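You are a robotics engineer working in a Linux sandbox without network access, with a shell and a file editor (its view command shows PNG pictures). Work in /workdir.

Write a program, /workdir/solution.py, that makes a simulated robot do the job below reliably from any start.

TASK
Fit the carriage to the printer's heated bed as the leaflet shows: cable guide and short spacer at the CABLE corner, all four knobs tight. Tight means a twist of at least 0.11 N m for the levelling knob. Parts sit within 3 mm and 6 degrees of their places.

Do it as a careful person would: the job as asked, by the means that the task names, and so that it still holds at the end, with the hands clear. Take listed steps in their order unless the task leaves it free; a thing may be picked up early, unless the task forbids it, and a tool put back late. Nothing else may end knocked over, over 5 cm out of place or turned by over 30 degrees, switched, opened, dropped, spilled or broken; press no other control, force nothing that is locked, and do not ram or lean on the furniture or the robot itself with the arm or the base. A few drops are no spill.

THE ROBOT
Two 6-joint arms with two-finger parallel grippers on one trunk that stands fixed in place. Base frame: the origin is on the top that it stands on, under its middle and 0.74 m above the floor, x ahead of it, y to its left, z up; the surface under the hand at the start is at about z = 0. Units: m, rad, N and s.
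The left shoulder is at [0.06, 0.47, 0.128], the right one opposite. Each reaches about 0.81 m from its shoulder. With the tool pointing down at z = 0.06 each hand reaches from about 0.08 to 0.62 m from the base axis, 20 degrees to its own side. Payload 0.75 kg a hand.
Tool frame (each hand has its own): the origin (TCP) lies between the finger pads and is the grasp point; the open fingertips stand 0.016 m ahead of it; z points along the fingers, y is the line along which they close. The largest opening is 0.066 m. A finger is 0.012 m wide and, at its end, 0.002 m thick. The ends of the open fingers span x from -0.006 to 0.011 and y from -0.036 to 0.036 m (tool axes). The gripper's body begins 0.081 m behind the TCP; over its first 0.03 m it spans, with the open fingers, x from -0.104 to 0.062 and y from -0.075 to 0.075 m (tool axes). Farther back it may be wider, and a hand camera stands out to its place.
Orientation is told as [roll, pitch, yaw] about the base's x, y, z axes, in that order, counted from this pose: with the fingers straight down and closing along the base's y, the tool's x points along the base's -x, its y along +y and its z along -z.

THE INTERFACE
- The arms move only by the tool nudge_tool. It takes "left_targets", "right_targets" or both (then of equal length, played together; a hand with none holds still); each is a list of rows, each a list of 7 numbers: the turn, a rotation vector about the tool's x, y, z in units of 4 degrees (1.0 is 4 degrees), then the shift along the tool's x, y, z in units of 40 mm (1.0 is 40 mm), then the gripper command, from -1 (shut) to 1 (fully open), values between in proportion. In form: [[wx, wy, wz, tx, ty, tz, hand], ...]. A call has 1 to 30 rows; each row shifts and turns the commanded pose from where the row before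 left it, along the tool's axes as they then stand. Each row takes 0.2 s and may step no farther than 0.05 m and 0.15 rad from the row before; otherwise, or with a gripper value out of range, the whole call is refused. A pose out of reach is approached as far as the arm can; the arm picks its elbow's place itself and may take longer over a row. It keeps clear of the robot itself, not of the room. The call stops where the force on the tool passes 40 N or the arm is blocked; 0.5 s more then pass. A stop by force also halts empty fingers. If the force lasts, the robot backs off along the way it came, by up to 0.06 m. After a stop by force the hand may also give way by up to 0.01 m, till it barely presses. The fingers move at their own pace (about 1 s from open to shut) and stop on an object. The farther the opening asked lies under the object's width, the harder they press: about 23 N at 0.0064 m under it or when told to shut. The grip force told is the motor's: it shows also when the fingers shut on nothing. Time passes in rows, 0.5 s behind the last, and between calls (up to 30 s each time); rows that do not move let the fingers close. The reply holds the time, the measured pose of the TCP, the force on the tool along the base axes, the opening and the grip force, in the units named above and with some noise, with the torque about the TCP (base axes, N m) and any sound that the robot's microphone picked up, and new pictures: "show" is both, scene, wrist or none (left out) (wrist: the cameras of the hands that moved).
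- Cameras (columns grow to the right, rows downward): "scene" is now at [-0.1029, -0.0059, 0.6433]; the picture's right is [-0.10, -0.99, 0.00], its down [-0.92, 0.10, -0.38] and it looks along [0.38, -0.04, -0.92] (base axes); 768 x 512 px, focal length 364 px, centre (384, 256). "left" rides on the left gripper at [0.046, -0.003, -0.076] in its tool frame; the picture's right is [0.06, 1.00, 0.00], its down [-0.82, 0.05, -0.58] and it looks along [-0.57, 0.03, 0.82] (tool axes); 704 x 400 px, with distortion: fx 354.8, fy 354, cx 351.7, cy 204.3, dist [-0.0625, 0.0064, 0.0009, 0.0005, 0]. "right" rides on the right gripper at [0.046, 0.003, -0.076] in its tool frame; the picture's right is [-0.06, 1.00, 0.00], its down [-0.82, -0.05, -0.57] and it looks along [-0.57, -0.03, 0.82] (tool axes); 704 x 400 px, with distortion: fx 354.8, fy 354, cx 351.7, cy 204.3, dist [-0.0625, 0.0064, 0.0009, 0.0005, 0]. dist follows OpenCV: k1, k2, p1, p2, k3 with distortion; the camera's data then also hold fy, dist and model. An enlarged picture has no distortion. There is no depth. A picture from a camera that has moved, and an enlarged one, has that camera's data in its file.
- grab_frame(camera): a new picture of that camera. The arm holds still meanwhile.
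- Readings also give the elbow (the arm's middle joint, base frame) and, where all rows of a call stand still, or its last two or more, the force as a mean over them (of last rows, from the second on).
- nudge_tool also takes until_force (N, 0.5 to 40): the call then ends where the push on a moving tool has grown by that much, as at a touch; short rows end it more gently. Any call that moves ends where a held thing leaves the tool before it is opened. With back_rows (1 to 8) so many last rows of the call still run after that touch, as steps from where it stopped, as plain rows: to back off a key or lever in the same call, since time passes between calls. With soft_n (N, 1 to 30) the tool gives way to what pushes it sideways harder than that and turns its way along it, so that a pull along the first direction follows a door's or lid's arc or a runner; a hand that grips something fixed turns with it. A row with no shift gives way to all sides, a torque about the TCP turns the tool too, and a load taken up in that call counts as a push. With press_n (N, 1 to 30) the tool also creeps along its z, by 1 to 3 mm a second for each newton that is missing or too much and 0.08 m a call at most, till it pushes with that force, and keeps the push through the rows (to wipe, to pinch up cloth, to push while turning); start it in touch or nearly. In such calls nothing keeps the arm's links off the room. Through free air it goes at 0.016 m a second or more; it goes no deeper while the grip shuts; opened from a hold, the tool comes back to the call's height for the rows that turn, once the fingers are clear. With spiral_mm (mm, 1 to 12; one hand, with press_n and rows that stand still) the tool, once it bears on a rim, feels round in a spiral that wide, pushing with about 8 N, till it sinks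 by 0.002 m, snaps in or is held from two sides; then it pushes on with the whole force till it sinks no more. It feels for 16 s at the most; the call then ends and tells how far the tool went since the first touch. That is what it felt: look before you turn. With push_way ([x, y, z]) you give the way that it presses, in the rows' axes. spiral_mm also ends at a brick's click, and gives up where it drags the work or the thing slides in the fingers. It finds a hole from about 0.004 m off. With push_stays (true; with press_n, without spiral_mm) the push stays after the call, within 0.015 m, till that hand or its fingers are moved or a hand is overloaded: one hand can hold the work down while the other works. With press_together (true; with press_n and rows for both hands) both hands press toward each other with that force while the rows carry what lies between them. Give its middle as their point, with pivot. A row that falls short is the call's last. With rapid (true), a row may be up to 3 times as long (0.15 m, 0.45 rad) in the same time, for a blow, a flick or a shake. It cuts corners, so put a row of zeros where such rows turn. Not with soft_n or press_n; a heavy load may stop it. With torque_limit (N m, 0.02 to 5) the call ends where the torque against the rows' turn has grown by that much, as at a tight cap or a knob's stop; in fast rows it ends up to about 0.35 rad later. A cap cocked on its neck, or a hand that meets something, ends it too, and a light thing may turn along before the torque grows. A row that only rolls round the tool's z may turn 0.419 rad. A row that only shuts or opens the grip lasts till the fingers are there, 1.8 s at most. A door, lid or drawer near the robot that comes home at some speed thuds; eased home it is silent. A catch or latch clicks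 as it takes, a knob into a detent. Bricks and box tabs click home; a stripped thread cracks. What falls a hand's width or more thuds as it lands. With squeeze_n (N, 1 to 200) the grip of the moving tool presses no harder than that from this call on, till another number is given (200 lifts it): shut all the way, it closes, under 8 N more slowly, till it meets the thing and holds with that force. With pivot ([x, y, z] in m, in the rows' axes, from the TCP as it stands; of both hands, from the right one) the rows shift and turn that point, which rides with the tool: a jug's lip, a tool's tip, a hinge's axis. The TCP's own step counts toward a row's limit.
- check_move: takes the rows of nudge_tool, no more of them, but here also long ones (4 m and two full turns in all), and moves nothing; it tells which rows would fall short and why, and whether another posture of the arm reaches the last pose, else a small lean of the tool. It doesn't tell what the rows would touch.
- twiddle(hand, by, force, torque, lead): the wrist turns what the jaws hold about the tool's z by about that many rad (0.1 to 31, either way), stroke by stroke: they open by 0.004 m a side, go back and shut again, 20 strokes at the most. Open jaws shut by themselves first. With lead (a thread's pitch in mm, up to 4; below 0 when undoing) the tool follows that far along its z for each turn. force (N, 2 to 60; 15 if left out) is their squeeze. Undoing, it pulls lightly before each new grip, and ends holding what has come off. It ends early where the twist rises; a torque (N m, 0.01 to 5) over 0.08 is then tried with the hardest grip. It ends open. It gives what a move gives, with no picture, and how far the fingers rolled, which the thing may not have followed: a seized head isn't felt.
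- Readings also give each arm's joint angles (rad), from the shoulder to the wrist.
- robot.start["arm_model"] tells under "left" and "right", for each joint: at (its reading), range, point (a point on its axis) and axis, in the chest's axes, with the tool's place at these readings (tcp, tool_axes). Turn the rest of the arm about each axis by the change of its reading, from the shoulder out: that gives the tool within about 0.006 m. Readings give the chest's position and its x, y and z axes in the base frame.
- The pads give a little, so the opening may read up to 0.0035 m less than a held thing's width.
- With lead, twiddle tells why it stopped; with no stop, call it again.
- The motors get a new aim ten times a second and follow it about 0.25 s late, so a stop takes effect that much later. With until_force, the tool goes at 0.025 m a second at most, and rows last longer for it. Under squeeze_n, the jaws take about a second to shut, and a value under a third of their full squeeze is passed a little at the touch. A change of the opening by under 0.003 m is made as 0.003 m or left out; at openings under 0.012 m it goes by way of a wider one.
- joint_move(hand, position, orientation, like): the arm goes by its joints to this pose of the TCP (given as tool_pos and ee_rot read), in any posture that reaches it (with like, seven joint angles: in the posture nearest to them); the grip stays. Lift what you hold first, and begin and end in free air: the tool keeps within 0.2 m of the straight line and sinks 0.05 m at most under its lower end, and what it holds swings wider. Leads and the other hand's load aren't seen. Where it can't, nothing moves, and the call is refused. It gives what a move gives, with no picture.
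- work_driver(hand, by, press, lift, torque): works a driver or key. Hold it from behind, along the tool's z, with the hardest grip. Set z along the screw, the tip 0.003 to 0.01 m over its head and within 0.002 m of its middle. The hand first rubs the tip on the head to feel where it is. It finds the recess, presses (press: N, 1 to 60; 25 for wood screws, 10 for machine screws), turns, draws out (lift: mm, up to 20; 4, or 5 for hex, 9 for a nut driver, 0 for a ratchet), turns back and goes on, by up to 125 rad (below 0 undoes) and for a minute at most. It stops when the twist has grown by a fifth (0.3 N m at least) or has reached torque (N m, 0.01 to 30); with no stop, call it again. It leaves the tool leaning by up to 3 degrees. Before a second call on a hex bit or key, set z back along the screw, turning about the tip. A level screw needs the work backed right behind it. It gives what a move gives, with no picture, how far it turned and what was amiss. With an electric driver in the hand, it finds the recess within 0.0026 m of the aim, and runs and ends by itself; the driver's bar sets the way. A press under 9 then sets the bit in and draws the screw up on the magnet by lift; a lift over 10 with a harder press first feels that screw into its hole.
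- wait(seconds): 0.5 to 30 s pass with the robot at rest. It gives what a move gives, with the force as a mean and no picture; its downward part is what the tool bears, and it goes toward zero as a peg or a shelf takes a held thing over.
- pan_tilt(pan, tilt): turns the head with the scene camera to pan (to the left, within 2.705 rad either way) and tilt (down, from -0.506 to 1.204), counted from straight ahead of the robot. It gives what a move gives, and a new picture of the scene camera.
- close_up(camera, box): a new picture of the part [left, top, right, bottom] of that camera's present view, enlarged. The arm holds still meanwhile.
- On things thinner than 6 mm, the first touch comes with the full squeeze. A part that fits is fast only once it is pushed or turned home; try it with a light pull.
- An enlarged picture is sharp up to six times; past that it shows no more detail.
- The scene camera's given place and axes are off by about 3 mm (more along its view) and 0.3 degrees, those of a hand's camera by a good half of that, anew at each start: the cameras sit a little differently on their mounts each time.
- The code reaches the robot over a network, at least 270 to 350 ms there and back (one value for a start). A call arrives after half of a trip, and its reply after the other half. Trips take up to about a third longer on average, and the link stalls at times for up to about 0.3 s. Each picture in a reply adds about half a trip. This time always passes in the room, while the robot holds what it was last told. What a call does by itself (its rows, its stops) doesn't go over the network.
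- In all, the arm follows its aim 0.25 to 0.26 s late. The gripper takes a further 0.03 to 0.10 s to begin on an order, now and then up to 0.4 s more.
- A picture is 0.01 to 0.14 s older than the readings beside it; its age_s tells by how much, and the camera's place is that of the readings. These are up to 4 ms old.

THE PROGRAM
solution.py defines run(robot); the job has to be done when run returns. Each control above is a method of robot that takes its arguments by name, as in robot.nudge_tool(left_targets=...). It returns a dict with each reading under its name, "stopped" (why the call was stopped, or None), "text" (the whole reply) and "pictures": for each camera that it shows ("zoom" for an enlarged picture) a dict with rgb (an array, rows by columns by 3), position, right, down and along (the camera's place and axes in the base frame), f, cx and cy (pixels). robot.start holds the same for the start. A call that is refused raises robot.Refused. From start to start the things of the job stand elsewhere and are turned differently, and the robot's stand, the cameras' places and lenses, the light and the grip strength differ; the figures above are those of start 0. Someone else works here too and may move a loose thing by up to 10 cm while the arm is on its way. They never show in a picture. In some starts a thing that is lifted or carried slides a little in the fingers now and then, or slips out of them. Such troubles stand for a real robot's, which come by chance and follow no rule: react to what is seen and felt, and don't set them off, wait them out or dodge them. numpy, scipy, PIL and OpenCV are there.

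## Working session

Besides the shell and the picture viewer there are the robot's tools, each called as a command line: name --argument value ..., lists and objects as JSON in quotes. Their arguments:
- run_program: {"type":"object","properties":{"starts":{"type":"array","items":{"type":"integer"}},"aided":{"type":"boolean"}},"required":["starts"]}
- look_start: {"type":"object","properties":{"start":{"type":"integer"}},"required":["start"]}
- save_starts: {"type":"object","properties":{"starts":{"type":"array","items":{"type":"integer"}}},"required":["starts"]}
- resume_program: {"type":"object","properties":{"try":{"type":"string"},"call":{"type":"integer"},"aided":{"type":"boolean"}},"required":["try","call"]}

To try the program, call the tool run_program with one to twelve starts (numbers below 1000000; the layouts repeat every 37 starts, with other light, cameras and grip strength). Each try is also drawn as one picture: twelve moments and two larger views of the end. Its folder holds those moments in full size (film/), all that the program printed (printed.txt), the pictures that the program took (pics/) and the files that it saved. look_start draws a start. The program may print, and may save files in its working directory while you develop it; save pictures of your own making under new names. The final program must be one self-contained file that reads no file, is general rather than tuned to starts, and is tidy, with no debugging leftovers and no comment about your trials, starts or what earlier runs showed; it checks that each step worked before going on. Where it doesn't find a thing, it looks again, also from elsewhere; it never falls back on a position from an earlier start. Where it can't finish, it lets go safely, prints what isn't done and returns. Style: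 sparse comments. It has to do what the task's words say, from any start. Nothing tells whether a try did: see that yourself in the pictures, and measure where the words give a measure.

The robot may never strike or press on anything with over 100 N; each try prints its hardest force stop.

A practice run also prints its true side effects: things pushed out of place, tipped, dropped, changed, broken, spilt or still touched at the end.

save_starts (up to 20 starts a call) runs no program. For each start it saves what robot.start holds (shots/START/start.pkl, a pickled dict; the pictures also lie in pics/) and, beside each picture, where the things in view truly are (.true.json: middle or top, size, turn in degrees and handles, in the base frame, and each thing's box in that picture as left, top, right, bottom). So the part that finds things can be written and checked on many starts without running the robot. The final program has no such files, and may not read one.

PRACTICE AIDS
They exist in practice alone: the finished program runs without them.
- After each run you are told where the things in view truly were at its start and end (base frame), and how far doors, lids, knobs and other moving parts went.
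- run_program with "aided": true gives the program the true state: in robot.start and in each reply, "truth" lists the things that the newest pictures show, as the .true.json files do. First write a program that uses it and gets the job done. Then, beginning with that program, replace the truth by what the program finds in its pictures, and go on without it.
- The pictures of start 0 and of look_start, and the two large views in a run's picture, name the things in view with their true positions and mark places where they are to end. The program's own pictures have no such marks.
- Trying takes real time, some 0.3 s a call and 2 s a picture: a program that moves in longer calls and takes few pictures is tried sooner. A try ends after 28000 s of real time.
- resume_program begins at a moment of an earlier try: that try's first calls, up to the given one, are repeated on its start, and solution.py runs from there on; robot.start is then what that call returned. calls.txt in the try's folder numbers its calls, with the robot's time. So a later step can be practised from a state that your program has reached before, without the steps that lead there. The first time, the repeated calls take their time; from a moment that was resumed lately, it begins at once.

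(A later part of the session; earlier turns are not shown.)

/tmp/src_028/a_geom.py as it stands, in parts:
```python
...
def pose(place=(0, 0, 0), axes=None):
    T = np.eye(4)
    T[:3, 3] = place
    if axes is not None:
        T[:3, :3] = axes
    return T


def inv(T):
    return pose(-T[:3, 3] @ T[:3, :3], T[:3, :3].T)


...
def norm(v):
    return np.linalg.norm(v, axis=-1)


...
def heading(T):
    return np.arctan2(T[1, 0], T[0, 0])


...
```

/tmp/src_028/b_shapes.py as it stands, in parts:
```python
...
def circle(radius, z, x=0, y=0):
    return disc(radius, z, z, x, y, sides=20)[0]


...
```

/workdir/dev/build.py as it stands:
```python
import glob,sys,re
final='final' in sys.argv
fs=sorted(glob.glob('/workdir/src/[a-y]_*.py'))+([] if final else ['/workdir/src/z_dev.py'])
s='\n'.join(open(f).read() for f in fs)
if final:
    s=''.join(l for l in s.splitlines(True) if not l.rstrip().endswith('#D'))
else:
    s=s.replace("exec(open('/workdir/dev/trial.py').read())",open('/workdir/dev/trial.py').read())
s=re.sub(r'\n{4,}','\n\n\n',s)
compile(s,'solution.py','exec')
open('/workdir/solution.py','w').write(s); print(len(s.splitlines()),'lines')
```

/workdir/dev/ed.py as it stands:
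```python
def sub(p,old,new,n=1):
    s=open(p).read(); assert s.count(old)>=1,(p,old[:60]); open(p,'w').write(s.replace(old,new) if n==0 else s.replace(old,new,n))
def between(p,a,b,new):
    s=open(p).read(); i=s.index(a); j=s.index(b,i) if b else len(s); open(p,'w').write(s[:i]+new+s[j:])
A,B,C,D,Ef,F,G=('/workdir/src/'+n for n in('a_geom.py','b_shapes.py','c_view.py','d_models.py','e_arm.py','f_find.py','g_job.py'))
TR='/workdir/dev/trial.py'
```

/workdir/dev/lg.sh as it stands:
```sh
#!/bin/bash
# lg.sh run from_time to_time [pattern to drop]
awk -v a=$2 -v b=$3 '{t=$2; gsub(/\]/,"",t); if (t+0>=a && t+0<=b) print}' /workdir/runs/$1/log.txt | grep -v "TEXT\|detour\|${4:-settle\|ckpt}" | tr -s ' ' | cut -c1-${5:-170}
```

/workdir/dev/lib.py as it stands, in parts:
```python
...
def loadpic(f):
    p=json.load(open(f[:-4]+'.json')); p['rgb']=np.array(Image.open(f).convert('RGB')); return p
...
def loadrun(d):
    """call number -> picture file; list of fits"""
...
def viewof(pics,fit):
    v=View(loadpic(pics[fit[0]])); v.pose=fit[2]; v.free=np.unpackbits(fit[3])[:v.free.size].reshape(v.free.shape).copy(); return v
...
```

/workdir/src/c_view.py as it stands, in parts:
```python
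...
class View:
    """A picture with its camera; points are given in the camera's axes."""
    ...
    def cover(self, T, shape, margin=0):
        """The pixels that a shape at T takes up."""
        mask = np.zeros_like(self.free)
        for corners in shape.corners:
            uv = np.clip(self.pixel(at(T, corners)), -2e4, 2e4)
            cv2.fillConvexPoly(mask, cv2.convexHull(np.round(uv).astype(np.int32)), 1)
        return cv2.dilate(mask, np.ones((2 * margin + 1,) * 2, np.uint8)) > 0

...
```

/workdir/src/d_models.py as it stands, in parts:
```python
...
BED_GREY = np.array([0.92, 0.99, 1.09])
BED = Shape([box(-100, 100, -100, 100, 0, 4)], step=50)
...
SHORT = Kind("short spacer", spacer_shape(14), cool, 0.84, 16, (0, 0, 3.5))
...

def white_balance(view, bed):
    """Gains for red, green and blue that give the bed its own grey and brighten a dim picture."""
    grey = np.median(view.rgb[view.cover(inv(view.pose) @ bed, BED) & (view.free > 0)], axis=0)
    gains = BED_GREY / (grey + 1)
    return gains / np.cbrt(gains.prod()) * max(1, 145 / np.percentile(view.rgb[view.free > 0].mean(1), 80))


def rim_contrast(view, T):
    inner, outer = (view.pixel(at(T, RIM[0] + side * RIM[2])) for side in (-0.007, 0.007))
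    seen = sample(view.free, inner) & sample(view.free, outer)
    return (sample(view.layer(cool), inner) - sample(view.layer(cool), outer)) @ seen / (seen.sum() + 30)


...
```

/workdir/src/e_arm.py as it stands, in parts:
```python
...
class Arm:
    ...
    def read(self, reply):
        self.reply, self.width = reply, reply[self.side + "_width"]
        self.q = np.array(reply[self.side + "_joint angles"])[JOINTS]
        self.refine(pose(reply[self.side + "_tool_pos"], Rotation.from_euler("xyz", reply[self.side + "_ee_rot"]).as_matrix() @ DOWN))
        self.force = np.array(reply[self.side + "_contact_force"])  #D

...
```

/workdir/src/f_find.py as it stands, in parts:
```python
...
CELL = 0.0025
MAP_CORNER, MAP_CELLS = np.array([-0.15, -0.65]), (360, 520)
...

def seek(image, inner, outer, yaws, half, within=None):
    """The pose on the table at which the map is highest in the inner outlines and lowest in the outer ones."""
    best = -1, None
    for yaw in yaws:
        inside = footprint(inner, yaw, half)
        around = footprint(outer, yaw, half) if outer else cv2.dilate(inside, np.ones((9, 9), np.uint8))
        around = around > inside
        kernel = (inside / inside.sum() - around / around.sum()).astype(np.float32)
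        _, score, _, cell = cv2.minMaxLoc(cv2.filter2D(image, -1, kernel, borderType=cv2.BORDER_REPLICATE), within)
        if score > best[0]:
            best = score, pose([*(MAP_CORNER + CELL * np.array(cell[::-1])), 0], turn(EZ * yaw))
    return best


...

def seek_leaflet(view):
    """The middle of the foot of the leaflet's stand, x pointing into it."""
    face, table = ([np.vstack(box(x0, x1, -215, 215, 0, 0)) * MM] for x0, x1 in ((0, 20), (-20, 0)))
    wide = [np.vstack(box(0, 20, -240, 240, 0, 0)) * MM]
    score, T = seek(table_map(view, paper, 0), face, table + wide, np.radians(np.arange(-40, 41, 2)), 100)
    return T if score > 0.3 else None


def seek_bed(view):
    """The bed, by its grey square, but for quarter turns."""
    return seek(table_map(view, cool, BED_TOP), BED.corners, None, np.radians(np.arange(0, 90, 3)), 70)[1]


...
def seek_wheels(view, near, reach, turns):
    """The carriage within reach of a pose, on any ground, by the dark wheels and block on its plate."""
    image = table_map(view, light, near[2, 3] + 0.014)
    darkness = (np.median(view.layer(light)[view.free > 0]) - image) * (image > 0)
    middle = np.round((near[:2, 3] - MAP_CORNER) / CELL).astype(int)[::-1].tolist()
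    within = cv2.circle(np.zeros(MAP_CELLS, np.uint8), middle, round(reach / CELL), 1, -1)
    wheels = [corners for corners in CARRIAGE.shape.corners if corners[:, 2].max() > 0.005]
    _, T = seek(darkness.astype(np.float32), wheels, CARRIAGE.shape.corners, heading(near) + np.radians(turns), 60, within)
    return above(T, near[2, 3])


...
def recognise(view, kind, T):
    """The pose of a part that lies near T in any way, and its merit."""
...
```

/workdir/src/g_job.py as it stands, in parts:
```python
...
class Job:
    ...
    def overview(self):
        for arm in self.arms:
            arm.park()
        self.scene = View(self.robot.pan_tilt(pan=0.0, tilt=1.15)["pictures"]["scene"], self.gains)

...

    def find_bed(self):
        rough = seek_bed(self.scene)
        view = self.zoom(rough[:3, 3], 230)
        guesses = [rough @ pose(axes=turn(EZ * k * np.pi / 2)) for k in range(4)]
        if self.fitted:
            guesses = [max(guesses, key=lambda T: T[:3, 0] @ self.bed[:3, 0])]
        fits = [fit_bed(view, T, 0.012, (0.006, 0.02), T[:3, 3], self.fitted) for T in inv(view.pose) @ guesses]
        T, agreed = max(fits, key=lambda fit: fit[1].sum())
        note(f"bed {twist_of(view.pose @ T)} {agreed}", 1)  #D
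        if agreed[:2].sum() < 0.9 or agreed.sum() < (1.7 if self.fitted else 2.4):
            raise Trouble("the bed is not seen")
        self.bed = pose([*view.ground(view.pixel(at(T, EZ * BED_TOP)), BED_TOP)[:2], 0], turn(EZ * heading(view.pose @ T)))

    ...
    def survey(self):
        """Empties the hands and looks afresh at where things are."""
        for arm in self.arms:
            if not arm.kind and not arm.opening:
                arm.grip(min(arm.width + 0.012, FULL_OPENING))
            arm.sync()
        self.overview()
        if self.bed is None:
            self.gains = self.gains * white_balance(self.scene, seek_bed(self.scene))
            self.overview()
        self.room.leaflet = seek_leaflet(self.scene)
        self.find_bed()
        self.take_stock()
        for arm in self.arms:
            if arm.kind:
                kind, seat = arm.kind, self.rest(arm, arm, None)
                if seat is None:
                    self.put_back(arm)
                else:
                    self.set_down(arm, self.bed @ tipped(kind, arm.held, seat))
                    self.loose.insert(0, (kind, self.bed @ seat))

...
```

View /tmp/m1.png

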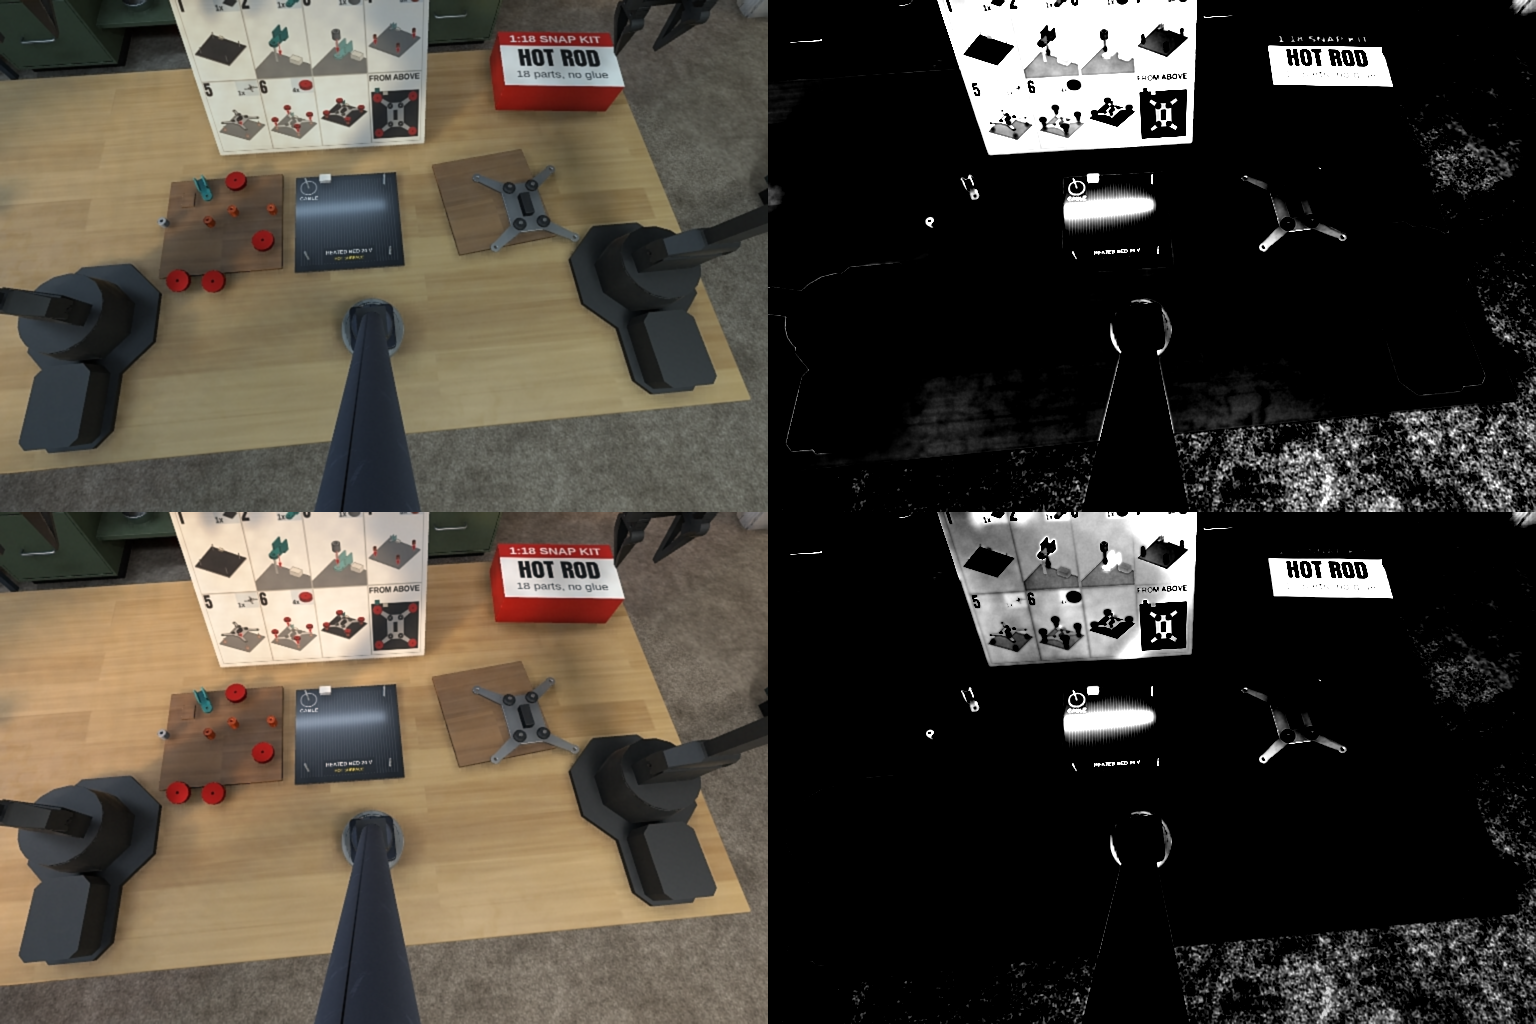

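```bash
cd /workdir && cat > /tmp/e5.py <<'E'
exec(open('/workdir/dev/ed.py').read())
between(D,'def white_balance','def rim_contrast','''def white_balance(view, bed):
    """Gains for red, green and blue that bring the bed near its own grey and brighten a dim picture."""
    grey = np.median(view.rgb[view.cover(inv(view.pose) @ bed, BED) & (view.free > 0)], axis=0)
    cast = np.log((grey + 1) / BED_GREY)
    cast -= cast.mean()
    return np.exp(np.clip(cast, -0.03, 0.03) - cast) * max(1, 145 / np.percentile(view.rgb[view.free > 0].mean(1), 80))


''')
sub(F,'''def seek(image, inner, outer, yaws, half, within=None):
    """The pose on the table at which the map is highest in the inner outlines and lowest in the outer ones."""
    best = -1, None
''','''def seek(image, inner, outer, yaws, half, near=np.eye(4), reach=2):
    """The pose on the table, within reach of another, at which the map is highest in the inner outlines and lowest in the outer."""
    middle = np.round((near[:2, 3] - MAP_CORNER) / CELL).astype(int)[::-1].tolist()
    within = cv2.circle(np.zeros(MAP_CELLS, np.uint8), middle, round(reach / CELL), 1, -1)
    best = -1, None
''')
sub(F,'''    middle = np.round((near[:2, 3] - MAP_CORNER) / CELL).astype(int)[::-1].tolist()
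    within = cv2.circle(np.zeros(MAP_CELLS, np.uint8), middle, round(reach / CELL), 1, -1)
    wheels =''','''    wheels =''')
sub(F,'np.radians(turns), 60, within)','np.radians(turns), 60, near, reach)')
sub(F,'def seek_leaflet(view):','def seek_leaflet(view, bed):')
sub(F,'np.radians(np.arange(-40, 41, 2)), 100)','np.radians(np.arange(-40, 41, 2)), 100, bed, 0.33)')
sub(G,'''        self.room.leaflet = seek_leaflet(self.scene)
        self.find_bed()
''','''        self.room.leaflet = seek_leaflet(self.scene, seek_bed(self.scene))
        self.find_bed()
''')
E
python3 /tmp/e5.py; cat > /tmp/c8.py <<'E'
exec(open('/workdir/dev/lib.py').read())
out=[]
for k in range(200,260):
    p=loadpic(f'/workdir/shots/{k}/pics/000_scene.png')
    v=View(p); b=seek_bed(v); g=white_balance(v,b); v2=View(p,g)
    L=seek_leaflet(v2,b); L0=seek_leaflet(v,b)
    out.append([*(L-b)[:2,3],np.degrees(heading(L)),norm((L-L0)[:2,3])])
print(np.percentile(out,[0,5,50,95,100],axis=0))
pics,fits=loadrun('028_start31')
f=[f for f in fits if f[1]=='cal' and 'left' in pics[f[0]]][0]; v=viewof(pics,f); g=white_balance(v,v.pose@f[4]); print(g)
for f in [f for f in fits if f[1].startswith('lost')][:3]:
    v=View(loadpic(pics[f[0]]),g); v.pose=f[2]; v.free=np.unpackbits(f[3])[:v.free.size].reshape(v.free.shape).copy()
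    T,m=recognise(v,SHORT,pose([0.271,0.296,0.008])); print(f[:2],round(m,2),T[:3,3])
E
python3 /tmp/c8.py; grep -n "def survey" -A24 src/g_job.py
```

```text
[[  0.133  -0.095 -10.      0.   ]
 [  0.137  -0.09   -6.      0.   ]
 [  0.18   -0.017  -2.      0.   ]
 [  0.203   0.094   8.      0.   ]
 [  0.21    0.12   10.      0.005]]
[0.838 1.    1.16 ]
(66, 'lost0.44') 0.95 [0.272 0.294 0.009]
(76, 'lost0.45') 0.95 [0.272 0.294 0.01 ]
(159, 'lost0.41') 0.91 [0.271 0.296 0.008]
599:    def survey(self):
600-        """Empties the hands and looks afresh at where things are."""
601-        for arm in self.arms:
602-            if not arm.kind and not arm.opening:
603-                arm.grip(min(arm.width + 0.012, FULL_OPENING))
604-            arm.sync()
605-        self.overview()
606-        if self.bed is None:
607-            self.gains = self.gains * white_balance(self.scene, seek_bed(self.scene))
608-            self.overview()
609-        self.room.leaflet = seek_leaflet(self.scene, seek_bed(self.scene))
610-        self.find_bed()
611-        self.take_stock()
612-        for arm in self.arms:
613-            if arm.kind:
614-                kind, seat = arm.kind, self.rest(arm, arm, None)
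615-                if seat is None:
616-                    self.put_back(arm)
617-                else:
618-                    self.set_down(arm, self.bed @ tipped(kind, arm.held, seat))
619-                    self.loose.insert(0, (kind, self.bed @ seat))
620-
621-    def advance(self):
622-        """Takes the next step."""
623-        for arm in self.arms[::-1]:
```

```bash
cd /workdir && cat > /tmp/e6.py <<'E'
exec(open('/workdir/dev/ed.py').read())
sub(G,'''        if self.bed is None:
            self.gains = self.gains * white_balance(self.scene, seek_bed(self.scene))
            self.overview()
        self.room.leaflet = seek_leaflet(self.scene, seek_bed(self.scene))
        self.find_bed()
''','''        rough = seek_bed(self.scene)
        if self.bed is None:
            self.gains = self.gains * white_balance(self.scene, rough)
            self.overview()
        self.room.leaflet = seek_leaflet(self.scene, rough)
        self.find_bed(rough)
''')
sub(G,'''    def find_bed(self):
        rough = seek_bed(self.scene)
''','''    def find_bed(self, rough):
''')
E
python3 /tmp/e6.py; grep -n "find_bed" src/*.py dev/trial_main.py; cp dev/trial_main.py dev/trial.py; mkdir -p /tmp/ckpt_028 && mv ckpt/* /tmp/ckpt_028/; python3 dev/build.py final && python3 dev/lint.py; python3 dev/build.py; cp -r src /tmp/src_029
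```

```text
src/g_job.py:119:    def find_bed(self, rough):
src/g_job.py:610:        self.find_bed(rough)
1670 lines
undefined []
unused []
attrs never read set()
lines 1670 longest 139 over 130: 11
1835 lines
```

run_program --starts '[31,225,241,242,253,227,222,210,233,236,245,224]'

```text
start 31: the program ran to its end; ended at 1750 s after 851 calls; force stops 0; side effects: none; picture: runs/032_start31/film.png
truly, at the start (base frame, m): heated bed middle [0.286, -0.04, 0.019], turned 4.0 degrees; cable guide middle [0.318, 0.287, 0.018], turned 80.0 degrees; short spacer middle [0.271, 0.296, 0.015], turned -87.0 degrees; long spacer middle [0.289, 0.238, 0.017], turned 39.0 degrees; long spacer middle [0.285, 0.204, 0.017], turned -119.0 degrees; long spacer middle [0.281, 0.14, 0.017], turned -87.0 degrees; bed carriage middle [0.268, -0.324, 0.018], turned 63.0 degrees; levelling knob middle [0.015, 0.213, 0.007], turned -23.0 degrees; levelling knob middle [0.204, 0.256, 0.015], turned 98.0 degrees; levelling knob middle [0.193, 0.153, 0.015], turned 117.0 degrees; levelling knob middle [0.339, 0.155, 0.015], turned -130.0 degrees; leaflet middle [0.529, -0.049, 0.133], turned -95.0 degrees; carriage board middle [0.279, -0.274, 0.004], turned -84.0 degrees; spacer board middle [0.276, 0.221, 0.006], turned -87.0 degrees
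truly, at the end (base frame, m): heated bed middle [0.277, -0.039, 0.019], turned 2.0 degrees; cable guide middle [0.198, 0.049, 0.01], turned 3.0 degrees; long spacer middle [0.354, -0.111, 0.013], turned 133.0 degrees; long spacer middle [0.204, -0.116, 0.013], turned -161.0 degrees; bed carriage middle [0.276, -0.039, 0.032], turned -178.0 degrees; levelling knob middle [0.349, 0.039, 0.033], turned -89.0 degrees; levelling knob middle [0.204, -0.116, 0.033], turned 152.0 degrees; levelling knob middle [0.354, -0.111, 0.033], turned -129.0 degrees; levelling knob middle [0.199, 0.034, 0.033], turned 171.0 degrees; carriage board middle [0.279, -0.274, 0.004], turned -84.0 degrees; spacer board middle [0.276, 0.221, 0.006], turned -87.0 degrees; model kit box middle [0.57, -0.48, 0.035], turned -96.0 degrees
[1750] undone []

start 225: the program ran to its end; ended at 1627 s after 800 calls; force stops 0; side effects: none; picture: runs/032_start225/film.png
truly, at the start (base frame, m): heated bed middle [0.243, 0.022, 0.019], turned -93.0 degrees; cable guide middle [0.299, 0.342, 0.018], turned -95.0 degrees; short spacer middle [0.236, 0.353, 0.015], turned -95.0 degrees; long spacer middle [0.21, 0.309, 0.017], turned 105.0 degrees; long spacer middle [0.241, 0.243, 0.017], turned -50.0 degrees; long spacer middle [0.255, 0.168, 0.017], turned -28.0 degrees; bed carriage middle [0.225, -0.296, 0.018], turned 120.0 degrees; levelling knob middle [-0.021, 0.223, 0.007], turned 43.0 degrees; levelling knob middle [0.076, 0.229, 0.007], turned 101.0 degrees; levelling knob middle [0.173, 0.205, 0.015], turned -71.0 degrees; levelling knob middle [0.288, 0.209, 0.015], turned -95.0 degrees; leaflet middle [0.483, -0.061, 0.133], turned -91.0 degrees; spacer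 board middle [0.23, 0.278, 0.006], turned -95.0 degrees; carriage board middle [0.212, -0.266, 0.004], turned -86.0 degrees
truly, at the end (base frame, m): heated bed middle [0.232, 0.023, 0.019], turned -94.0 degrees; long spacer middle [0.151, -0.046, 0.014], turned -139.0 degrees; long spacer middle [0.301, -0.057, 0.013], turned 45.0 degrees; bed carriage middle [0.232, 0.024, 0.032], turned 86.0 degrees; levelling knob middle [0.301, -0.057, 0.033], turned 59.0 degrees; levelling knob middle [0.162, 0.104, 0.033], turned 84.0 degrees; levelling knob middle [0.312, 0.093, 0.033], turned 151.0 degrees; levelling knob middle [0.152, -0.046, 0.033], turned 142.0 degrees; spacer board middle [0.23, 0.278, 0.006], turned -95.0 degrees; carriage board middle [0.212, -0.266, 0.004], turned -86.0 degrees; model kit box middle [0.52, -0.43, 0.035], turned -96.0 degrees
[1626] undone []

start 241: the program ran to its end; ended at 1704 s after 810 calls; force stops 0; side effects: none; picture: runs/032_start241/film.png
truly, at the start (base frame, m): heated bed middle [0.218, 0.005, 0.019], turned -1.0 degrees; cable guide middle [0.259, 0.377, 0.014], turned -151.0 degrees; short spacer middle [0.222, 0.335, 0.015], turned -86.0 degrees; long spacer middle [0.226, 0.283, 0.017], turned -86.0 degrees; long spacer middle [0.229, 0.231, 0.017], turned -86.0 degrees; long spacer middle [0.233, 0.179, 0.017], turned -86.0 degrees; bed carriage middle [0.236, -0.267, 0.018], turned 133.0 degrees; levelling knob middle [0.071, 0.232, 0.007], turned -139.0 degrees; levelling knob middle [0.175, 0.254, 0.015], turned -78.0 degrees; levelling knob middle [0.179, 0.163, 0.015], turned 12.0 degrees; levelling knob middle [0.292, 0.219, 0.015], turned -86.0 degrees; model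 kit box middle [0.52, -0.43, 0.035], turned -96.0 degrees; spacer board middle [0.227, 0.26, 0.006], turned -86.0 degrees; carriage board middle [0.218, -0.265, 0.004], turned -62.0 degrees; leaflet middle [0.491, 0.124, 0.133], turned -87.0 degrees
truly, at the end (base frame, m): heated bed middle [0.209, 0.001, 0.019], turned -1.0 degrees; cable guide middle [0.136, 0.093, 0.01], turned -2.0 degrees; short spacer middle [0.135, 0.077, 0.015], turned 40.0 degrees; long spacer middle [0.132, -0.073, 0.013], turned 171.0 degrees; long spacer middle [0.282, -0.075, 0.013], turned -71.0 degrees; bed carriage middle [0.208, 0.001, 0.032], turned 179.0 degrees; levelling knob middle [0.285, 0.075, 0.033], turned 130.0 degrees; levelling knob middle [0.135, 0.077, 0.033], turned -132.0 degrees; levelling knob middle [0.133, -0.073, 0.033], turned -97.0 degrees; levelling knob middle [0.283, -0.075, 0.033], turned 4.0 degrees; carriage board middle [0.218, -0.265, 0.004], turned -62.0 degrees; spacer board middle [0.227, 0.26, 0.006], turned -86.0 degrees; model kit box middle [0.52, -0.43, 0.035], turned -96.0 degrees; leaflet middle [0.491, 0.124, 0.133], turned -87.0 degrees
[1704] undone []

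start 242: the program ran to its end; ended at 1590 s after 775 calls; force stops 0; side effects: none; picture: runs/032_start242/film.png
truly, at the start (base frame, m): heated bed middle [0.222, 0.012, 0.019], turned -90.0 degrees; cable guide middle [0.275, 0.308, 0.018], turned 132.0 degrees; short spacer middle [0.23, 0.34, 0.015], turned -90.0 degrees; long spacer middle [0.23, 0.288, 0.017], turned -90.0 degrees; long spacer middle [0.214, 0.235, 0.017], turned 81.0 degrees; long spacer middle [0.23, 0.184, 0.017], turned -90.0 degrees; bed carriage middle [0.19, -0.258, 0.018], turned 176.0 degrees; levelling knob middle [0.176, 0.347, 0.015], turned -138.0 degrees; levelling knob middle [0.069, 0.286, 0.007], turned 111.0 degrees; levelling knob middle [0.092, 0.18, 0.007], turned -95.0 degrees; levelling knob middle [0.292, 0.22, 0.015], turned -90.0 degrees; model kit box middle [0.52, -0.43, 0.035], turned -96.0 degrees; spacer board middle [0.23, 0.265, 0.006], turned -90.0 degrees; carriage board middle [0.201, -0.233, 0.004], turned -103.0 degrees
truly, at the end (base frame, m): heated bed middle [0.216, 0.015, 0.019], turned -91.0 degrees; long spacer middle [0.289, -0.062, 0.013], turned 107.0 degrees; bed carriage middle [0.215, 0.015, 0.032], turned 89.0 degrees; levelling knob middle [0.143, 0.092, 0.033], turned -153.0 degrees; levelling knob middle [0.289, -0.062, 0.033], turned 112.0 degrees; levelling knob middle [0.293, 0.088, 0.033], turned 156.0 degrees; levelling knob middle [0.139, -0.058, 0.033], turned 137.0 degrees; spacer board middle [0.23, 0.265, 0.006], turned -90.0 degrees; model kit box middle [0.52, -0.43, 0.035], turned -96.0 degrees; carriage board middle [0.201, -0.233, 0.004], turned -103.0 degrees
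[360] Looking again: the long spacer is not where it was seen.
[1590] undone []

start 253: the program ran to its end; ended at 1884 s after 957 calls; force stops 1, the hardest at 40 N; side effects: none; picture: runs/032_start253/film.png
truly, at the start (base frame, m): heated bed middle [0.286, -0.039, 0.019], turned 4.0 degrees; cable guide middle [0.318, 0.287, 0.018], turned 80.0 degrees; short spacer middle [0.271, 0.296, 0.015], turned -87.0 degrees; long spacer middle [0.289, 0.238, 0.017], turned 39.0 degrees; long spacer middle [0.285, 0.204, 0.017], turned -119.0 degrees; long spacer middle [0.28, 0.14, 0.017], turned -87.0 degrees; bed carriage middle [0.268, -0.324, 0.018], turned 63.0 degrees; levelling knob middle [0.015, 0.213, 0.007], turned -23.0 degrees; levelling knob middle [0.204, 0.257, 0.015], turned 98.0 degrees; levelling knob middle [0.193, 0.153, 0.015], turned 117.0 degrees; levelling knob middle [0.339, 0.156, 0.015], turned -130.0 degrees; leaflet middle [0.529, -0.049, 0.133], turned -95.0 degrees; spacer board middle [0.276, 0.221, 0.006], turned -87.0 degrees; carriage board middle [0.279, -0.274, 0.004], turned -84.0 degrees
truly, at the end (base frame, m): heated bed middle [0.267, -0.045, 0.019], turned -1.0 degrees; cable guide middle [0.194, 0.047, 0.01], turned -1.0 degrees; short spacer middle [0.193, 0.031, 0.015], turned -115.0 degrees; long spacer middle [0.19, -0.118, 0.013], turned -17.0 degrees; long spacer middle [0.34, -0.122, 0.013], turned -37.0 degrees; bed carriage middle [0.266, -0.045, 0.032], turned 179.0 degrees; levelling knob middle [0.344, 0.028, 0.033], turned -98.0 degrees; levelling knob middle [0.19, -0.119, 0.033], turned 163.0 degrees; levelling knob middle [0.34, -0.122, 0.033], turned -109.0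 degrees; levelling knob middle [0.194, 0.031, 0.033], turned 170.0 degrees; carriage board middle [0.279, -0.274, 0.004], turned -84.0 degrees; spacer board middle [0.275, 0.221, 0.006], turned -87.0 degrees; model kit box middle [0.57, -0.48, 0.035], turned -96.0 degrees
[1301] Looking again: the bed is not where it was.
[1884] undone []

start 227: the program ran to its end; ended at 1655 s after 789 calls; force stops 0; side effects: none; picture: runs/032_start227/film.png
truly, at the start (base frame, m): heated bed middle [0.29, 0.057, 0.019], turned -84.0 degrees; cable guide middle [0.329, 0.446, 0.012], turned -157.0 degrees; short spacer middle [0.295, 0.383, 0.015], turned -157.0 degrees; long spacer middle [0.28, 0.338, 0.017], turned -90.0 degrees; long spacer middle [0.253, 0.299, 0.017], turned -4.0 degrees; long spacer middle [0.268, 0.219, 0.017], turned -163.0 degrees; bed carriage middle [0.256, -0.22, 0.018], turned -77.0 degrees; levelling knob middle [0.215, 0.39, 0.015], turned -90.0 degrees; levelling knob middle [0.185, 0.317, 0.015], turned -169.0 degrees; levelling knob middle [0.111, 0.258, 0.007], turned -59.0 degrees; levelling knob middle [0.322, 0.252, 0.015], turned -93.0 degrees; model kit box middle [0.57, -0.38, 0.035], turned -96.0 degrees; carriage board middle [0.25, -0.194, 0.004], turned -107.0 degrees; spacer board middle [0.28, 0.315, 0.006], turned -90.0 degrees
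truly, at the end (base frame, m): heated bed middle [0.286, 0.059, 0.019], turned -86.0 degrees; long spacer middle [0.366, -0.01, 0.013], turned -32.0 degrees; bed carriage middle [0.285, 0.059, 0.032], turned 94.0 degrees; levelling knob middle [0.366, -0.01, 0.033], turned -161.0 degrees; levelling knob middle [0.205, 0.128, 0.033], turned 147.0 degrees; levelling knob middle [0.217, -0.021, 0.033], turned -141.0 degrees; levelling knob middle [0.355, 0.14, 0.033], turned 129.0 degrees; spacer board middle [0.28, 0.315, 0.006], turned -90.0 degrees; carriage board middle [0.25, -0.194, 0.004], turned -107.0 degrees; model kit box middle [0.57, -0.38, 0.035], turned -96.0 degrees
[1655] undone []

start 222: the program ran to its end; ended at 1586 s after 764 calls; force stops 0; side effects: none; picture: runs/032_start222/film.png
truly, at the start (base frame, m): heated bed middle [0.213, 0.011, 0.019], turned -85.0 degrees; cable guide middle [0.324, 0.37, 0.015], turned 154.0 degrees; short spacer middle [0.226, 0.368, 0.015], turned 112.0 degrees; long spacer middle [0.234, 0.304, 0.017], turned -79.0 degrees; long spacer middle [0.243, 0.215, 0.017], turned -1.0 degrees; long spacer middle [0.22, 0.185, 0.017], turned -92.0 degrees; bed carriage middle [0.225, -0.272, 0.018], turned 85.0 degrees; levelling knob middle [0.161, 0.343, 0.015], turned -92.0 degrees; levelling knob middle [0.118, 0.269, 0.013], turned 28.0 degrees; levelling knob middle [0.167, 0.17, 0.015], turned 112.0 degrees; levelling knob middle [0.301, 0.21, 0.015], turned 15.0 degrees; leaflet middle [0.485, -0.055, 0.133], turned -99.0 degrees; carriage board middle [0.235, -0.231, 0.004], turned -87.0 degrees; spacer board middle [0.223, 0.266, 0.006], turned -92.0 degrees
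truly, at the end (base frame, m): heated bed middle [0.205, 0.011, 0.019], turned -87.0 degrees; long spacer middle [0.283, -0.06, 0.013], turned 100.0 degrees; bed carriage middle [0.205, 0.012, 0.032], turned 93.0 degrees; levelling knob middle [0.126, 0.082, 0.033], turned -163.0 degrees; levelling knob middle [0.283, -0.06, 0.033], turned -43.0 degrees; levelling knob middle [0.134, -0.068, 0.033], turned -5.0 degrees; levelling knob middle [0.276, 0.089, 0.033], turned -123.0 degrees; spacer board middle [0.223, 0.266, 0.006], turned -92.0 degrees; model kit box middle [0.52, -0.43, 0.035], turned -96.0 degrees; carriage board middle [0.235, -0.231, 0.004], turned -87.0 degrees
[1585] undone []

start 210: the program ran to its end; ended at 1653 s after 814 calls; force stops 0; side effects: none; picture: runs/032_start210/film.png
truly, at the start (base frame, m): heated bed middle [0.219, 0.031, 0.019], turned -91.0 degrees; cable guide middle [0.302, 0.304, 0.016], turned -68.0 degrees; short spacer middle [0.237, 0.374, 0.015], turned -92.0 degrees; long spacer middle [0.23, 0.288, 0.017], turned -90.0 degrees; long spacer middle [0.249, 0.245, 0.017], turned -155.0 degrees; long spacer middle [0.246, 0.172, 0.017], turned 113.0 degrees; bed carriage middle [0.213, -0.307, 0.018], turned -87.0 degrees; levelling knob middle [0.122, 0.336, 0.009], turned 156.0 degrees; levelling knob middle [0.115, 0.274, 0.008], turned -79.0 degrees; levelling knob middle [0.182, 0.187, 0.015], turned -1.0 degrees; levelling knob middle [0.314, 0.243, 0.015], turned -61.0 degrees; model kit box middle [0.52, -0.43, 0.035], turned -96.0 degrees; carriage board middle [0.238, -0.251, 0.004], turned -83.0 degrees; spacer board middle [0.23, 0.265, 0.006], turned -90.0 degrees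; leaflet middle [0.481, 0.072, 0.133], turned -91.0 degrees
truly, at the end (base frame, m): heated bed middle [0.209, 0.03, 0.019], turned -92.0 degrees; long spacer middle [0.281, -0.047, 0.013], turned 142.0 degrees; bed carriage middle [0.209, 0.031, 0.032], turned -92.0 degrees; levelling knob middle [0.137, 0.108, 0.033], turned 94.0 degrees; levelling knob middle [0.282, -0.047, 0.033], turned -113.0 degrees; levelling knob middle [0.287, 0.102, 0.033], turned -130.0 degrees; levelling knob middle [0.132, -0.042, 0.033], turned 157.0 degrees; spacer board middle [0.23, 0.265, 0.006], turned -90.0 degrees; carriage board middle [0.238, -0.251, 0.004], turned -83.0 degrees; model kit box middle [0.52, -0.43, 0.035], turned -96.0 degrees
[1652] undone []

start 233: the program ran to its end; ended at 1672 s after 795 calls; force stops 0; side effects: none; picture: runs/032_start233/film.png
truly, at the start (base frame, m): heated bed middle [0.274, -0.044, 0.019], turned -90.0 degrees; cable guide middle [0.363, 0.271, 0.018], turned -100.0 degrees; short spacer middle [0.307, 0.318, 0.015], turned -37.0 degrees; long spacer middle [0.274, 0.247, 0.017], turned 170.0 degrees; long spacer middle [0.318, 0.206, 0.017], turned 179.0 degrees; long spacer middle [0.255, 0.126, 0.017], turned -50.0 degrees; bed carriage middle [0.218, -0.301, 0.018], turned 148.0 degrees; levelling knob middle [0.238, 0.299, 0.015], turned -100.0 degrees; levelling knob middle [0.195, 0.23, 0.015], turned -75.0 degrees; levelling knob middle [0.168, 0.144, 0.012], turned -172.0 degrees; levelling knob middle [0.374, 0.146, 0.015], turned 154.0 degrees; leaflet middle [0.551, 0.081, 0.133], turned -86.0 degrees; spacer board middle [0.288, 0.214, 0.006], turned -100.0 degrees; carriage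 board middle [0.266, -0.285, 0.004], turned -88.0 degrees
truly, at the end (base frame, m): heated bed middle [0.267, -0.043, 0.019], turned -92.0 degrees; cable guide middle [0.36, 0.029, 0.01], turned -92.0 degrees; bed carriage middle [0.266, -0.042, 0.032], turned 88.0 degrees; levelling knob middle [0.194, 0.034, 0.033], turned -154.0 degrees; levelling knob middle [0.339, -0.121, 0.033], turned -88.0 degrees; levelling knob middle [0.344, 0.029, 0.033], turned 22.0 degrees; levelling knob middle [0.189, -0.115, 0.033], turned 77.0 degrees; carriage board middle [0.266, -0.285, 0.004], turned -88.0 degrees; spacer board middle [0.289, 0.214, 0.006], turned -100.0 degrees; model kit box middle [0.57, -0.48, 0.035], turned -96.0 degrees
[1672] undone []

start 236: the program ran to its end; ended at 1825 s after 908 calls; force stops 0; side effects: none; picture: runs/032_start236/film.png
truly, at the start (base frame, m): heated bed middle [0.324, -0.086, 0.019], turned 169.0 degrees; cable guide middle [0.42, 0.264, 0.016], turned -25.0 degrees; short spacer middle [0.313, 0.243, 0.015], turned 52.0 degrees; long spacer middle [0.333, 0.193, 0.017], turned -90.0 degrees; long spacer middle [0.329, 0.153, 0.017], turned -2.0 degrees; long spacer middle [0.334, 0.089, 0.017], turned -90.0 degrees; bed carriage middle [0.353, -0.38, 0.018], turned -84.0 degrees; levelling knob middle [0.268, 0.245, 0.015], turned -90.0 degrees; levelling knob middle [0.076, 0.118, 0.007], turned 63.0 degrees; levelling knob middle [0.158, 0.076, 0.007], turned -168.0 degrees; levelling knob middle [0.41, 0.175, 0.015], turned 18.0 degrees; spacer board middle [0.333, 0.17, 0.006], turned -90.0 degrees; leaflet middle [0.582, -0.138, 0.133], turned -87.0 degrees; carriage board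 middle [0.319, -0.349, 0.004], turned -93.0 degrees
truly, at the end (base frame, m): heated bed middle [0.308, -0.093, 0.019], turned 169.0 degrees; cable guide middle [0.364, -0.196, 0.01], turned 170.0 degrees; short spacer middle [0.367, -0.181, 0.015], turned 24.0 degrees; long spacer middle [0.395, -0.033, 0.013], turned -31.0 degrees; bed carriage middle [0.308, -0.092, 0.032], turned -11.0 degrees; levelling knob middle [0.367, -0.181, 0.033], turned 160.0 degrees; levelling knob middle [0.22, -0.152, 0.033], turned 41.0 degrees; levelling knob middle [0.395, -0.033, 0.033], turned 107.0 degrees; levelling knob middle [0.248, -0.005, 0.033], turned -36.0 degrees; carriage board middle [0.319, -0.349, 0.004], turned -93.0 degrees; spacer board middle [0.333, 0.17, 0.006], turned -90.0 degrees; model kit box middle [0.62, -0.53, 0.035], turned -96.0 degrees
[1824] undone []

start 245: the program ran to its end; ended at 1711 s after 870 calls; force stops 1, the hardest at 50 N; side effects: none; picture: runs/032_start245/film.png
truly, at the start (base frame, m): heated bed middle [0.268, -0.034, 0.019], turned -94.0 degrees; cable guide middle [0.343, 0.285, 0.018], turned -90.0 degrees; short spacer middle [0.317, 0.319, 0.015], turned 24.0 degrees; long spacer middle [0.326, 0.247, 0.017], turned 64.0 degrees; long spacer middle [0.25, 0.179, 0.017], turned -170.0 degrees; long spacer middle [0.324, 0.148, 0.017], turned 157.0 degrees; bed carriage middle [0.31, -0.345, 0.018], turned 84.0 degrees; levelling knob middle [0.173, 0.299, 0.012], turned 100.0 degrees; levelling knob middle [0.17, 0.209, 0.009], turned -57.0 degrees; levelling knob middle [0.206, 0.128, 0.015], turned -17.0 degrees; levelling knob middle [0.376, 0.146, 0.015], turned 7.0 degrees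; leaflet middle [0.562, -0.027, 0.133], turned -93.0 degrees; spacer board middle [0.28, 0.215, 0.006], turned -90.0 degrees; carriage board middle [0.293, -0.311, 0.004], turned -105.0 degrees
truly, at the end (base frame, m): heated bed middle [0.26, -0.036, 0.019], turned -94.0 degrees; cable guide middle [0.356, 0.032, 0.01], turned -94.0 degrees; bed carriage middle [0.26, -0.036, 0.032], turned 86.0 degrees; levelling knob middle [0.329, -0.117, 0.033], turned 88.0 degrees; levelling knob middle [0.191, 0.044, 0.033], turned 23.0 degrees; levelling knob middle [0.34, 0.033, 0.033], turned -152.0 degrees; levelling knob middle [0.18, -0.106, 0.033], turned -99.0 degrees; carriage board middle [0.293, -0.311, 0.004], turned -105.0 degrees; spacer board middle [0.28, 0.215, 0.006], turned -90.0 degrees; model kit box middle [0.57, -0.48, 0.035], turned -96.0 degrees
[1711] undone []

start 224: the program ran to its end; ended at 1674 s after 832 calls; force stops 0; side effects: none; picture: runs/032_start224/film.png
truly, at the start (base frame, m): heated bed middle [0.244, -0.032, 0.019], turned -91.0 degrees; cable guide middle [0.293, 0.285, 0.018], turned -90.0 degrees; short spacer middle [0.192, 0.289, 0.015], turned 121.0 degrees; long spacer middle [0.23, 0.238, 0.017], turned -90.0 degrees; long spacer middle [0.203, 0.191, 0.017], turned -180.0 degrees; long spacer middle [0.231, 0.151, 0.017], turned 22.0 degrees; bed carriage middle [0.228, -0.269, 0.018], turned -103.0 degrees; levelling knob middle [0.047, 0.199, 0.007], turned 163.0 degrees; levelling knob middle [0.151, 0.229, 0.015], turned 145.0 degrees; levelling knob middle [0.164, 0.129, 0.015], turned -111.0 degrees; levelling knob middle [0.31, 0.202, 0.015], turned 36.0 degrees; leaflet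 middle [0.496, -0.073, 0.133], turned -96.0 degrees; spacer board middle [0.23, 0.215, 0.006], turned -90.0 degrees; carriage board middle [0.228, -0.269, 0.004], turned -103.0 degrees
truly, at the end (base frame, m): heated bed middle [0.235, -0.028, 0.019], turned -92.0 degrees; cable guide middle [0.329, 0.044, 0.01], turned -92.0 degrees; long spacer middle [0.307, -0.105, 0.013], turned -46.0 degrees; bed carriage middle [0.235, -0.027, 0.032], turned -92.0 degrees; levelling knob middle [0.307, -0.105, 0.033], turned -169.0 degrees; levelling knob middle [0.163, 0.05, 0.033], turned 112.0 degrees; levelling knob middle [0.157, -0.1, 0.033], turned 159.0 degrees; levelling knob middle [0.313, 0.044, 0.033], turned -101.0 degrees; carriage board middle [0.228, -0.269, 0.004], turned -103.0 degrees; model kit box middle [0.52, -0.48, 0.035], turned -96.0 degrees; spacer board middle [0.23, 0.215, 0.006], turned -90.0 degrees
[1674] undone []
```

```bash
cd /workdir && ls dev && cat dev/trial_main.py && for d in runs/032_*; do echo -n "$(basename $d) "; grep -h "gains" $d/log.txt | head -2 | sed 's/.*gains//' | tr -d '\n' | tr -s ' '; echo; grep -B1 "rolled to" $d/log.txt | grep -A1 snug | grep rolled | awk '{printf "%s/%s ", $7, $9}'; echo; done; grep -h STOPPED runs/032_start245/log.txt runs/032_start253/log.txt | grep -v "torque\|twist" | cut -c1-220
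```

```text
b1.py
b2.py
b3.py
b4.py
b5.py
b6.py
base.py
bedfit0.py
bedset.py
build.py
c1.py
ck.py
d2.py
d3.py
d4.py
dims.py
e1.py
e2.py
e3.py
e4.py
ed.py
entries.py
f1.py
f10.py
f11.py
f2.py
f3.py
f4.py
f5.py
f6.py
f7.py
f8.py
f9.py
g1.py
g2.py
g3.py
g4.py
g5.py
h1.py
h2.py
h3.py
hover.py
k1.py
kin0.py
knobstats.py
lg.sh
lib.py
lint.py
m1.py
m2.py
mont.py
r1.py
s1.py
slips.py
t1.py
t2.py
t3.py
tg.py
tq.py
trial.py
trial_knob.py
trial_main.py
trial_tight.py
vis0.py

DROPS = set()


class Dropper(Spy):
    def nudge_tool(self, **kw):
        key = next(k for k in kw if k.endswith("_targets"))
        if DEV.get('drop') and len(kw[key]) > 5:
            width, share = DEV.pop('drop')
            for row in kw[key][int(len(kw[key]) * share):]:
                row[6] = 2 * (width + 0.012) / FULL_OPENING - 1
            note(f"DROP at {share:.2f} of {len(kw[key])}", 1)
        return Spy.__getattr__(self, 'nudge_tool')(**kw)


def run(robot):
    robot = Dropper(robot)
    t0 = time.time()
    if START in DROPS:
        plain, done, rng = Job.locate_bed, [], np.random.default_rng(START)

        def locate_bed(job, arm, hover):
            if done.count(len(job.fitted)) < 1:
                done.append(len(job.fitted))
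                DEV['drop'] = arm.kind.width, rng.uniform(0.0, 0.75)
            return plain(job, arm, hover)
        Job.locate_bed = locate_bed
    try:
        job = load_state(robot) if robot.start['time_s'] > 0 else Job(robot)
        job.work()
        job.withdraw()
        note(f"undone {job.undone()}")
    except Exception:
        note(traceback.format_exc(), 1); note(' | '.join(traceback.format_exc().splitlines()[-4:])[-200:])
032_start210  [1.03 1.03 1.03] scene [1.17 1.14 1.13] [1. 1. 1.] scene [1.17 1.14 1.13]
38.8/0.333 38.4/0.220 38.3/0.305 38.6/0.301 
032_start222  [1.88 1.82 1.76] scene [1. 1. 1.] [1.06 1. 0.94] scene [1. 1. 1.]
38.7/0.244 38.6/0.272 38.6/0.256 38.4/0.231 
032_start224  [1. 1. 1.] scene [1. 1. 1.] [1.06 1.04 1.02] scene [1. 1. 1.]
38.4/0.305 38.7/0.252 38.5/0.254 38.4/0.314 
032_start225  [1.04 1. 0.95] scene [1.08 1. 0.93] [1. 1. 1.] scene [1.08 1. 0.93]
39.1/0.303 38.5/0.264 38.5/0.344 38.7/0.286 
032_start227  [0.99 1. 1. ] scene [1.04 1.04 1.05] [0.99 1. 1.02] scene [1.04 1.04 1.05]
38.7/0.298 38.2/0.289 38.5/0.239 38.3/0.202 
032_start233  [1. 1. 1.] scene [1. 1. 1.] [1. 1. 1.] scene [1. 1. 1.]
38.9/0.286 38.5/0.240 38.5/0.249 38.5/0.309 
032_start236  [1. 1. 1.] scene [1. 1. 1.] [1. 1. 1.] scene [1. 1. 1.]
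38.7/0.274 38.6/0.266 38.2/0.270 38.5/0.284 
032_start241  [1.12 1.12 1.12] scene [1.45 1.45 1.45] [1. 1. 1.] scene [1.45 1.45 1.45]
39.0/0.185 38.6/0.239 38.1/0.213 38.6/0.282 
032_start242  [0.97 1. 1.02] scene [0.95 1. 1.05] [0.98 1. 1.01] scene [0.95 1. 1.05]
38.6/0.221 38.6/0.221 38.5/0.271 38.3/0.303 
032_start245  [1. 1. 1.] scene [1. 1. 1.] [1. 1. 1.] scene [1. 1. 1.]
38.8/0.259 38.4/0.193 38.5/0.352 38.6/0.314 
032_start253  [1.03 1. 0.97] scene [0.99 1. 1. ] [1.03 1. 0.96] scene [0.99 1. 1. ]
38.6/0.287 38.6/0.240 38.6/0.225 38.4/0.288 
032_start31  [0.97 1. 1.03] scene [0.96 1. 1.05] [0.84 1. 1.16] scene [0.96 1. 1.05]
38.7/0.257 38.4/0.255 38.3/0.245 38.3/0.199 
[747 1452]    STOPPED stopped in row 2 (left hand): the force on the tool passed its limit at 50 N (the readings are from after the stop); the commanded pose is now the measured one :: lead [-18.67  23.01   7.45 -24.27 -
[758 1472]    STOPPED stopped in row 3 (left hand): the held thing left the tool; the commanded pose is now the measured one :: lead [ 3.77 -4.51 -3.67  0.36 -5.09  3.8 ]
[237 426]    STOPPED stopped in row 1 (left hand): the force on the tool passed its limit at 40 N (the readings are from after the stop); the commanded pose is now the measured one :: lead [  7.35  -0.77  13.02  10.72 -1
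```

```bash
cd /workdir && sh dev/lg.sh 032_start253 1240 1330 'settle\|ckpt\|slide' 150 | head -50
```

```text
[664 1248] spot knob 0.99 [204.17 253.59 11.57] tilt 0.2 moved [ 0.42 -1.14 2.57]
[664 1248] knob by left cost 3.00 lean 0.00 direct False
[669 1257] spot knob 0.84 [204.61 253.26 10.29] tilt 0.2 moved [ 0.42 -0.35 -1.26]
[669 1257] pick miss [-0.41 0.52 17.73]
[673 1263] gripped 0.0382 held [ 2.54 0. 16.36] tilt 0.1
[675 1265] sight held 0.83 moved [-0.12 0.14 0.59] [-0.25 -0.29 0. ] width 0.0382
[675 1265] rest 0.47 of 9 [-0.07 0. 0. ]
[678 1273] sight held 0.81 moved [-0. -0.03 -0.12] [-0.1 0.23 -0. ] width 0.0382
[679 1273] sight bed 1 0 [0.33 0.3 0.22 0. 0.23] moved [-8.4 -5.02 -1.89] [ 0.11 0.19 -1.1 ]
[682 1278] sight held 0.79 moved [ 0.07 0.05 -0.07] [-0.1 0.13 -0. ] width 0.0382
[683 1278] sight bed 1 0 [0.22 0.25 0.15 0. 0.22] moved [-8.41 -4.8 -2.66] [-0.33 -0.08 -0.43]
[686 1284] sight held 0.84 moved [ 0.03 -0.05 -0.05] [ 0.04 -0.2 0. ] width 0.0382
[687 1284] sight bed 1 0 [0.17 0.28 0.32 0. 0.26] moved [-6.8 -0.44 -0.77] [ 0.35 0.52 -0.19]
[690 1290] sight held 0.76 moved [-0.05 -0.01 0.09] [ 0.03 -0.05 0. ] width 0.0382
[691 1290] sight bed 1 0 [0.71 0. 0.47 0. 0.42] moved [-7.28 -4.87 -3.56] [ 0.91 0.19 -0.16]
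[694 1296] sight held 0.85 moved [-0. 0.05 0.03] [ 0.01 0.21 -0. ] width 0.0382
[695 1296] sight bed 1 0 [0.24 0.29 0.32 0. 0.22] moved [-5.37 -6.76 -1.62] [ 0.13 0.99 -0.61]
[698 1301] sight held 0.82 moved [-0.03 -0.04 0.06] [ 0.12 -0.2 0. ] width 0.0382
[699 1301] sight bed 1 0 [0.32 0.29 0.25 0. 0.33] moved [-6.47 -4.13 -4.1 ] [ 0.49 0.45 -1.42]
[699 1301] TROUBLE the bed is not where it was
[704 1311] bed [ 0.27 -0.05 -0. 0. -0. -0.02] [0.94 0.95 0.97 0. 0.81]
[706 1311] knob at [0.01 0.21 0.02] 1.03
[706 1311] rest 0.80 of 9 [-0.07 0. 0. ]
```

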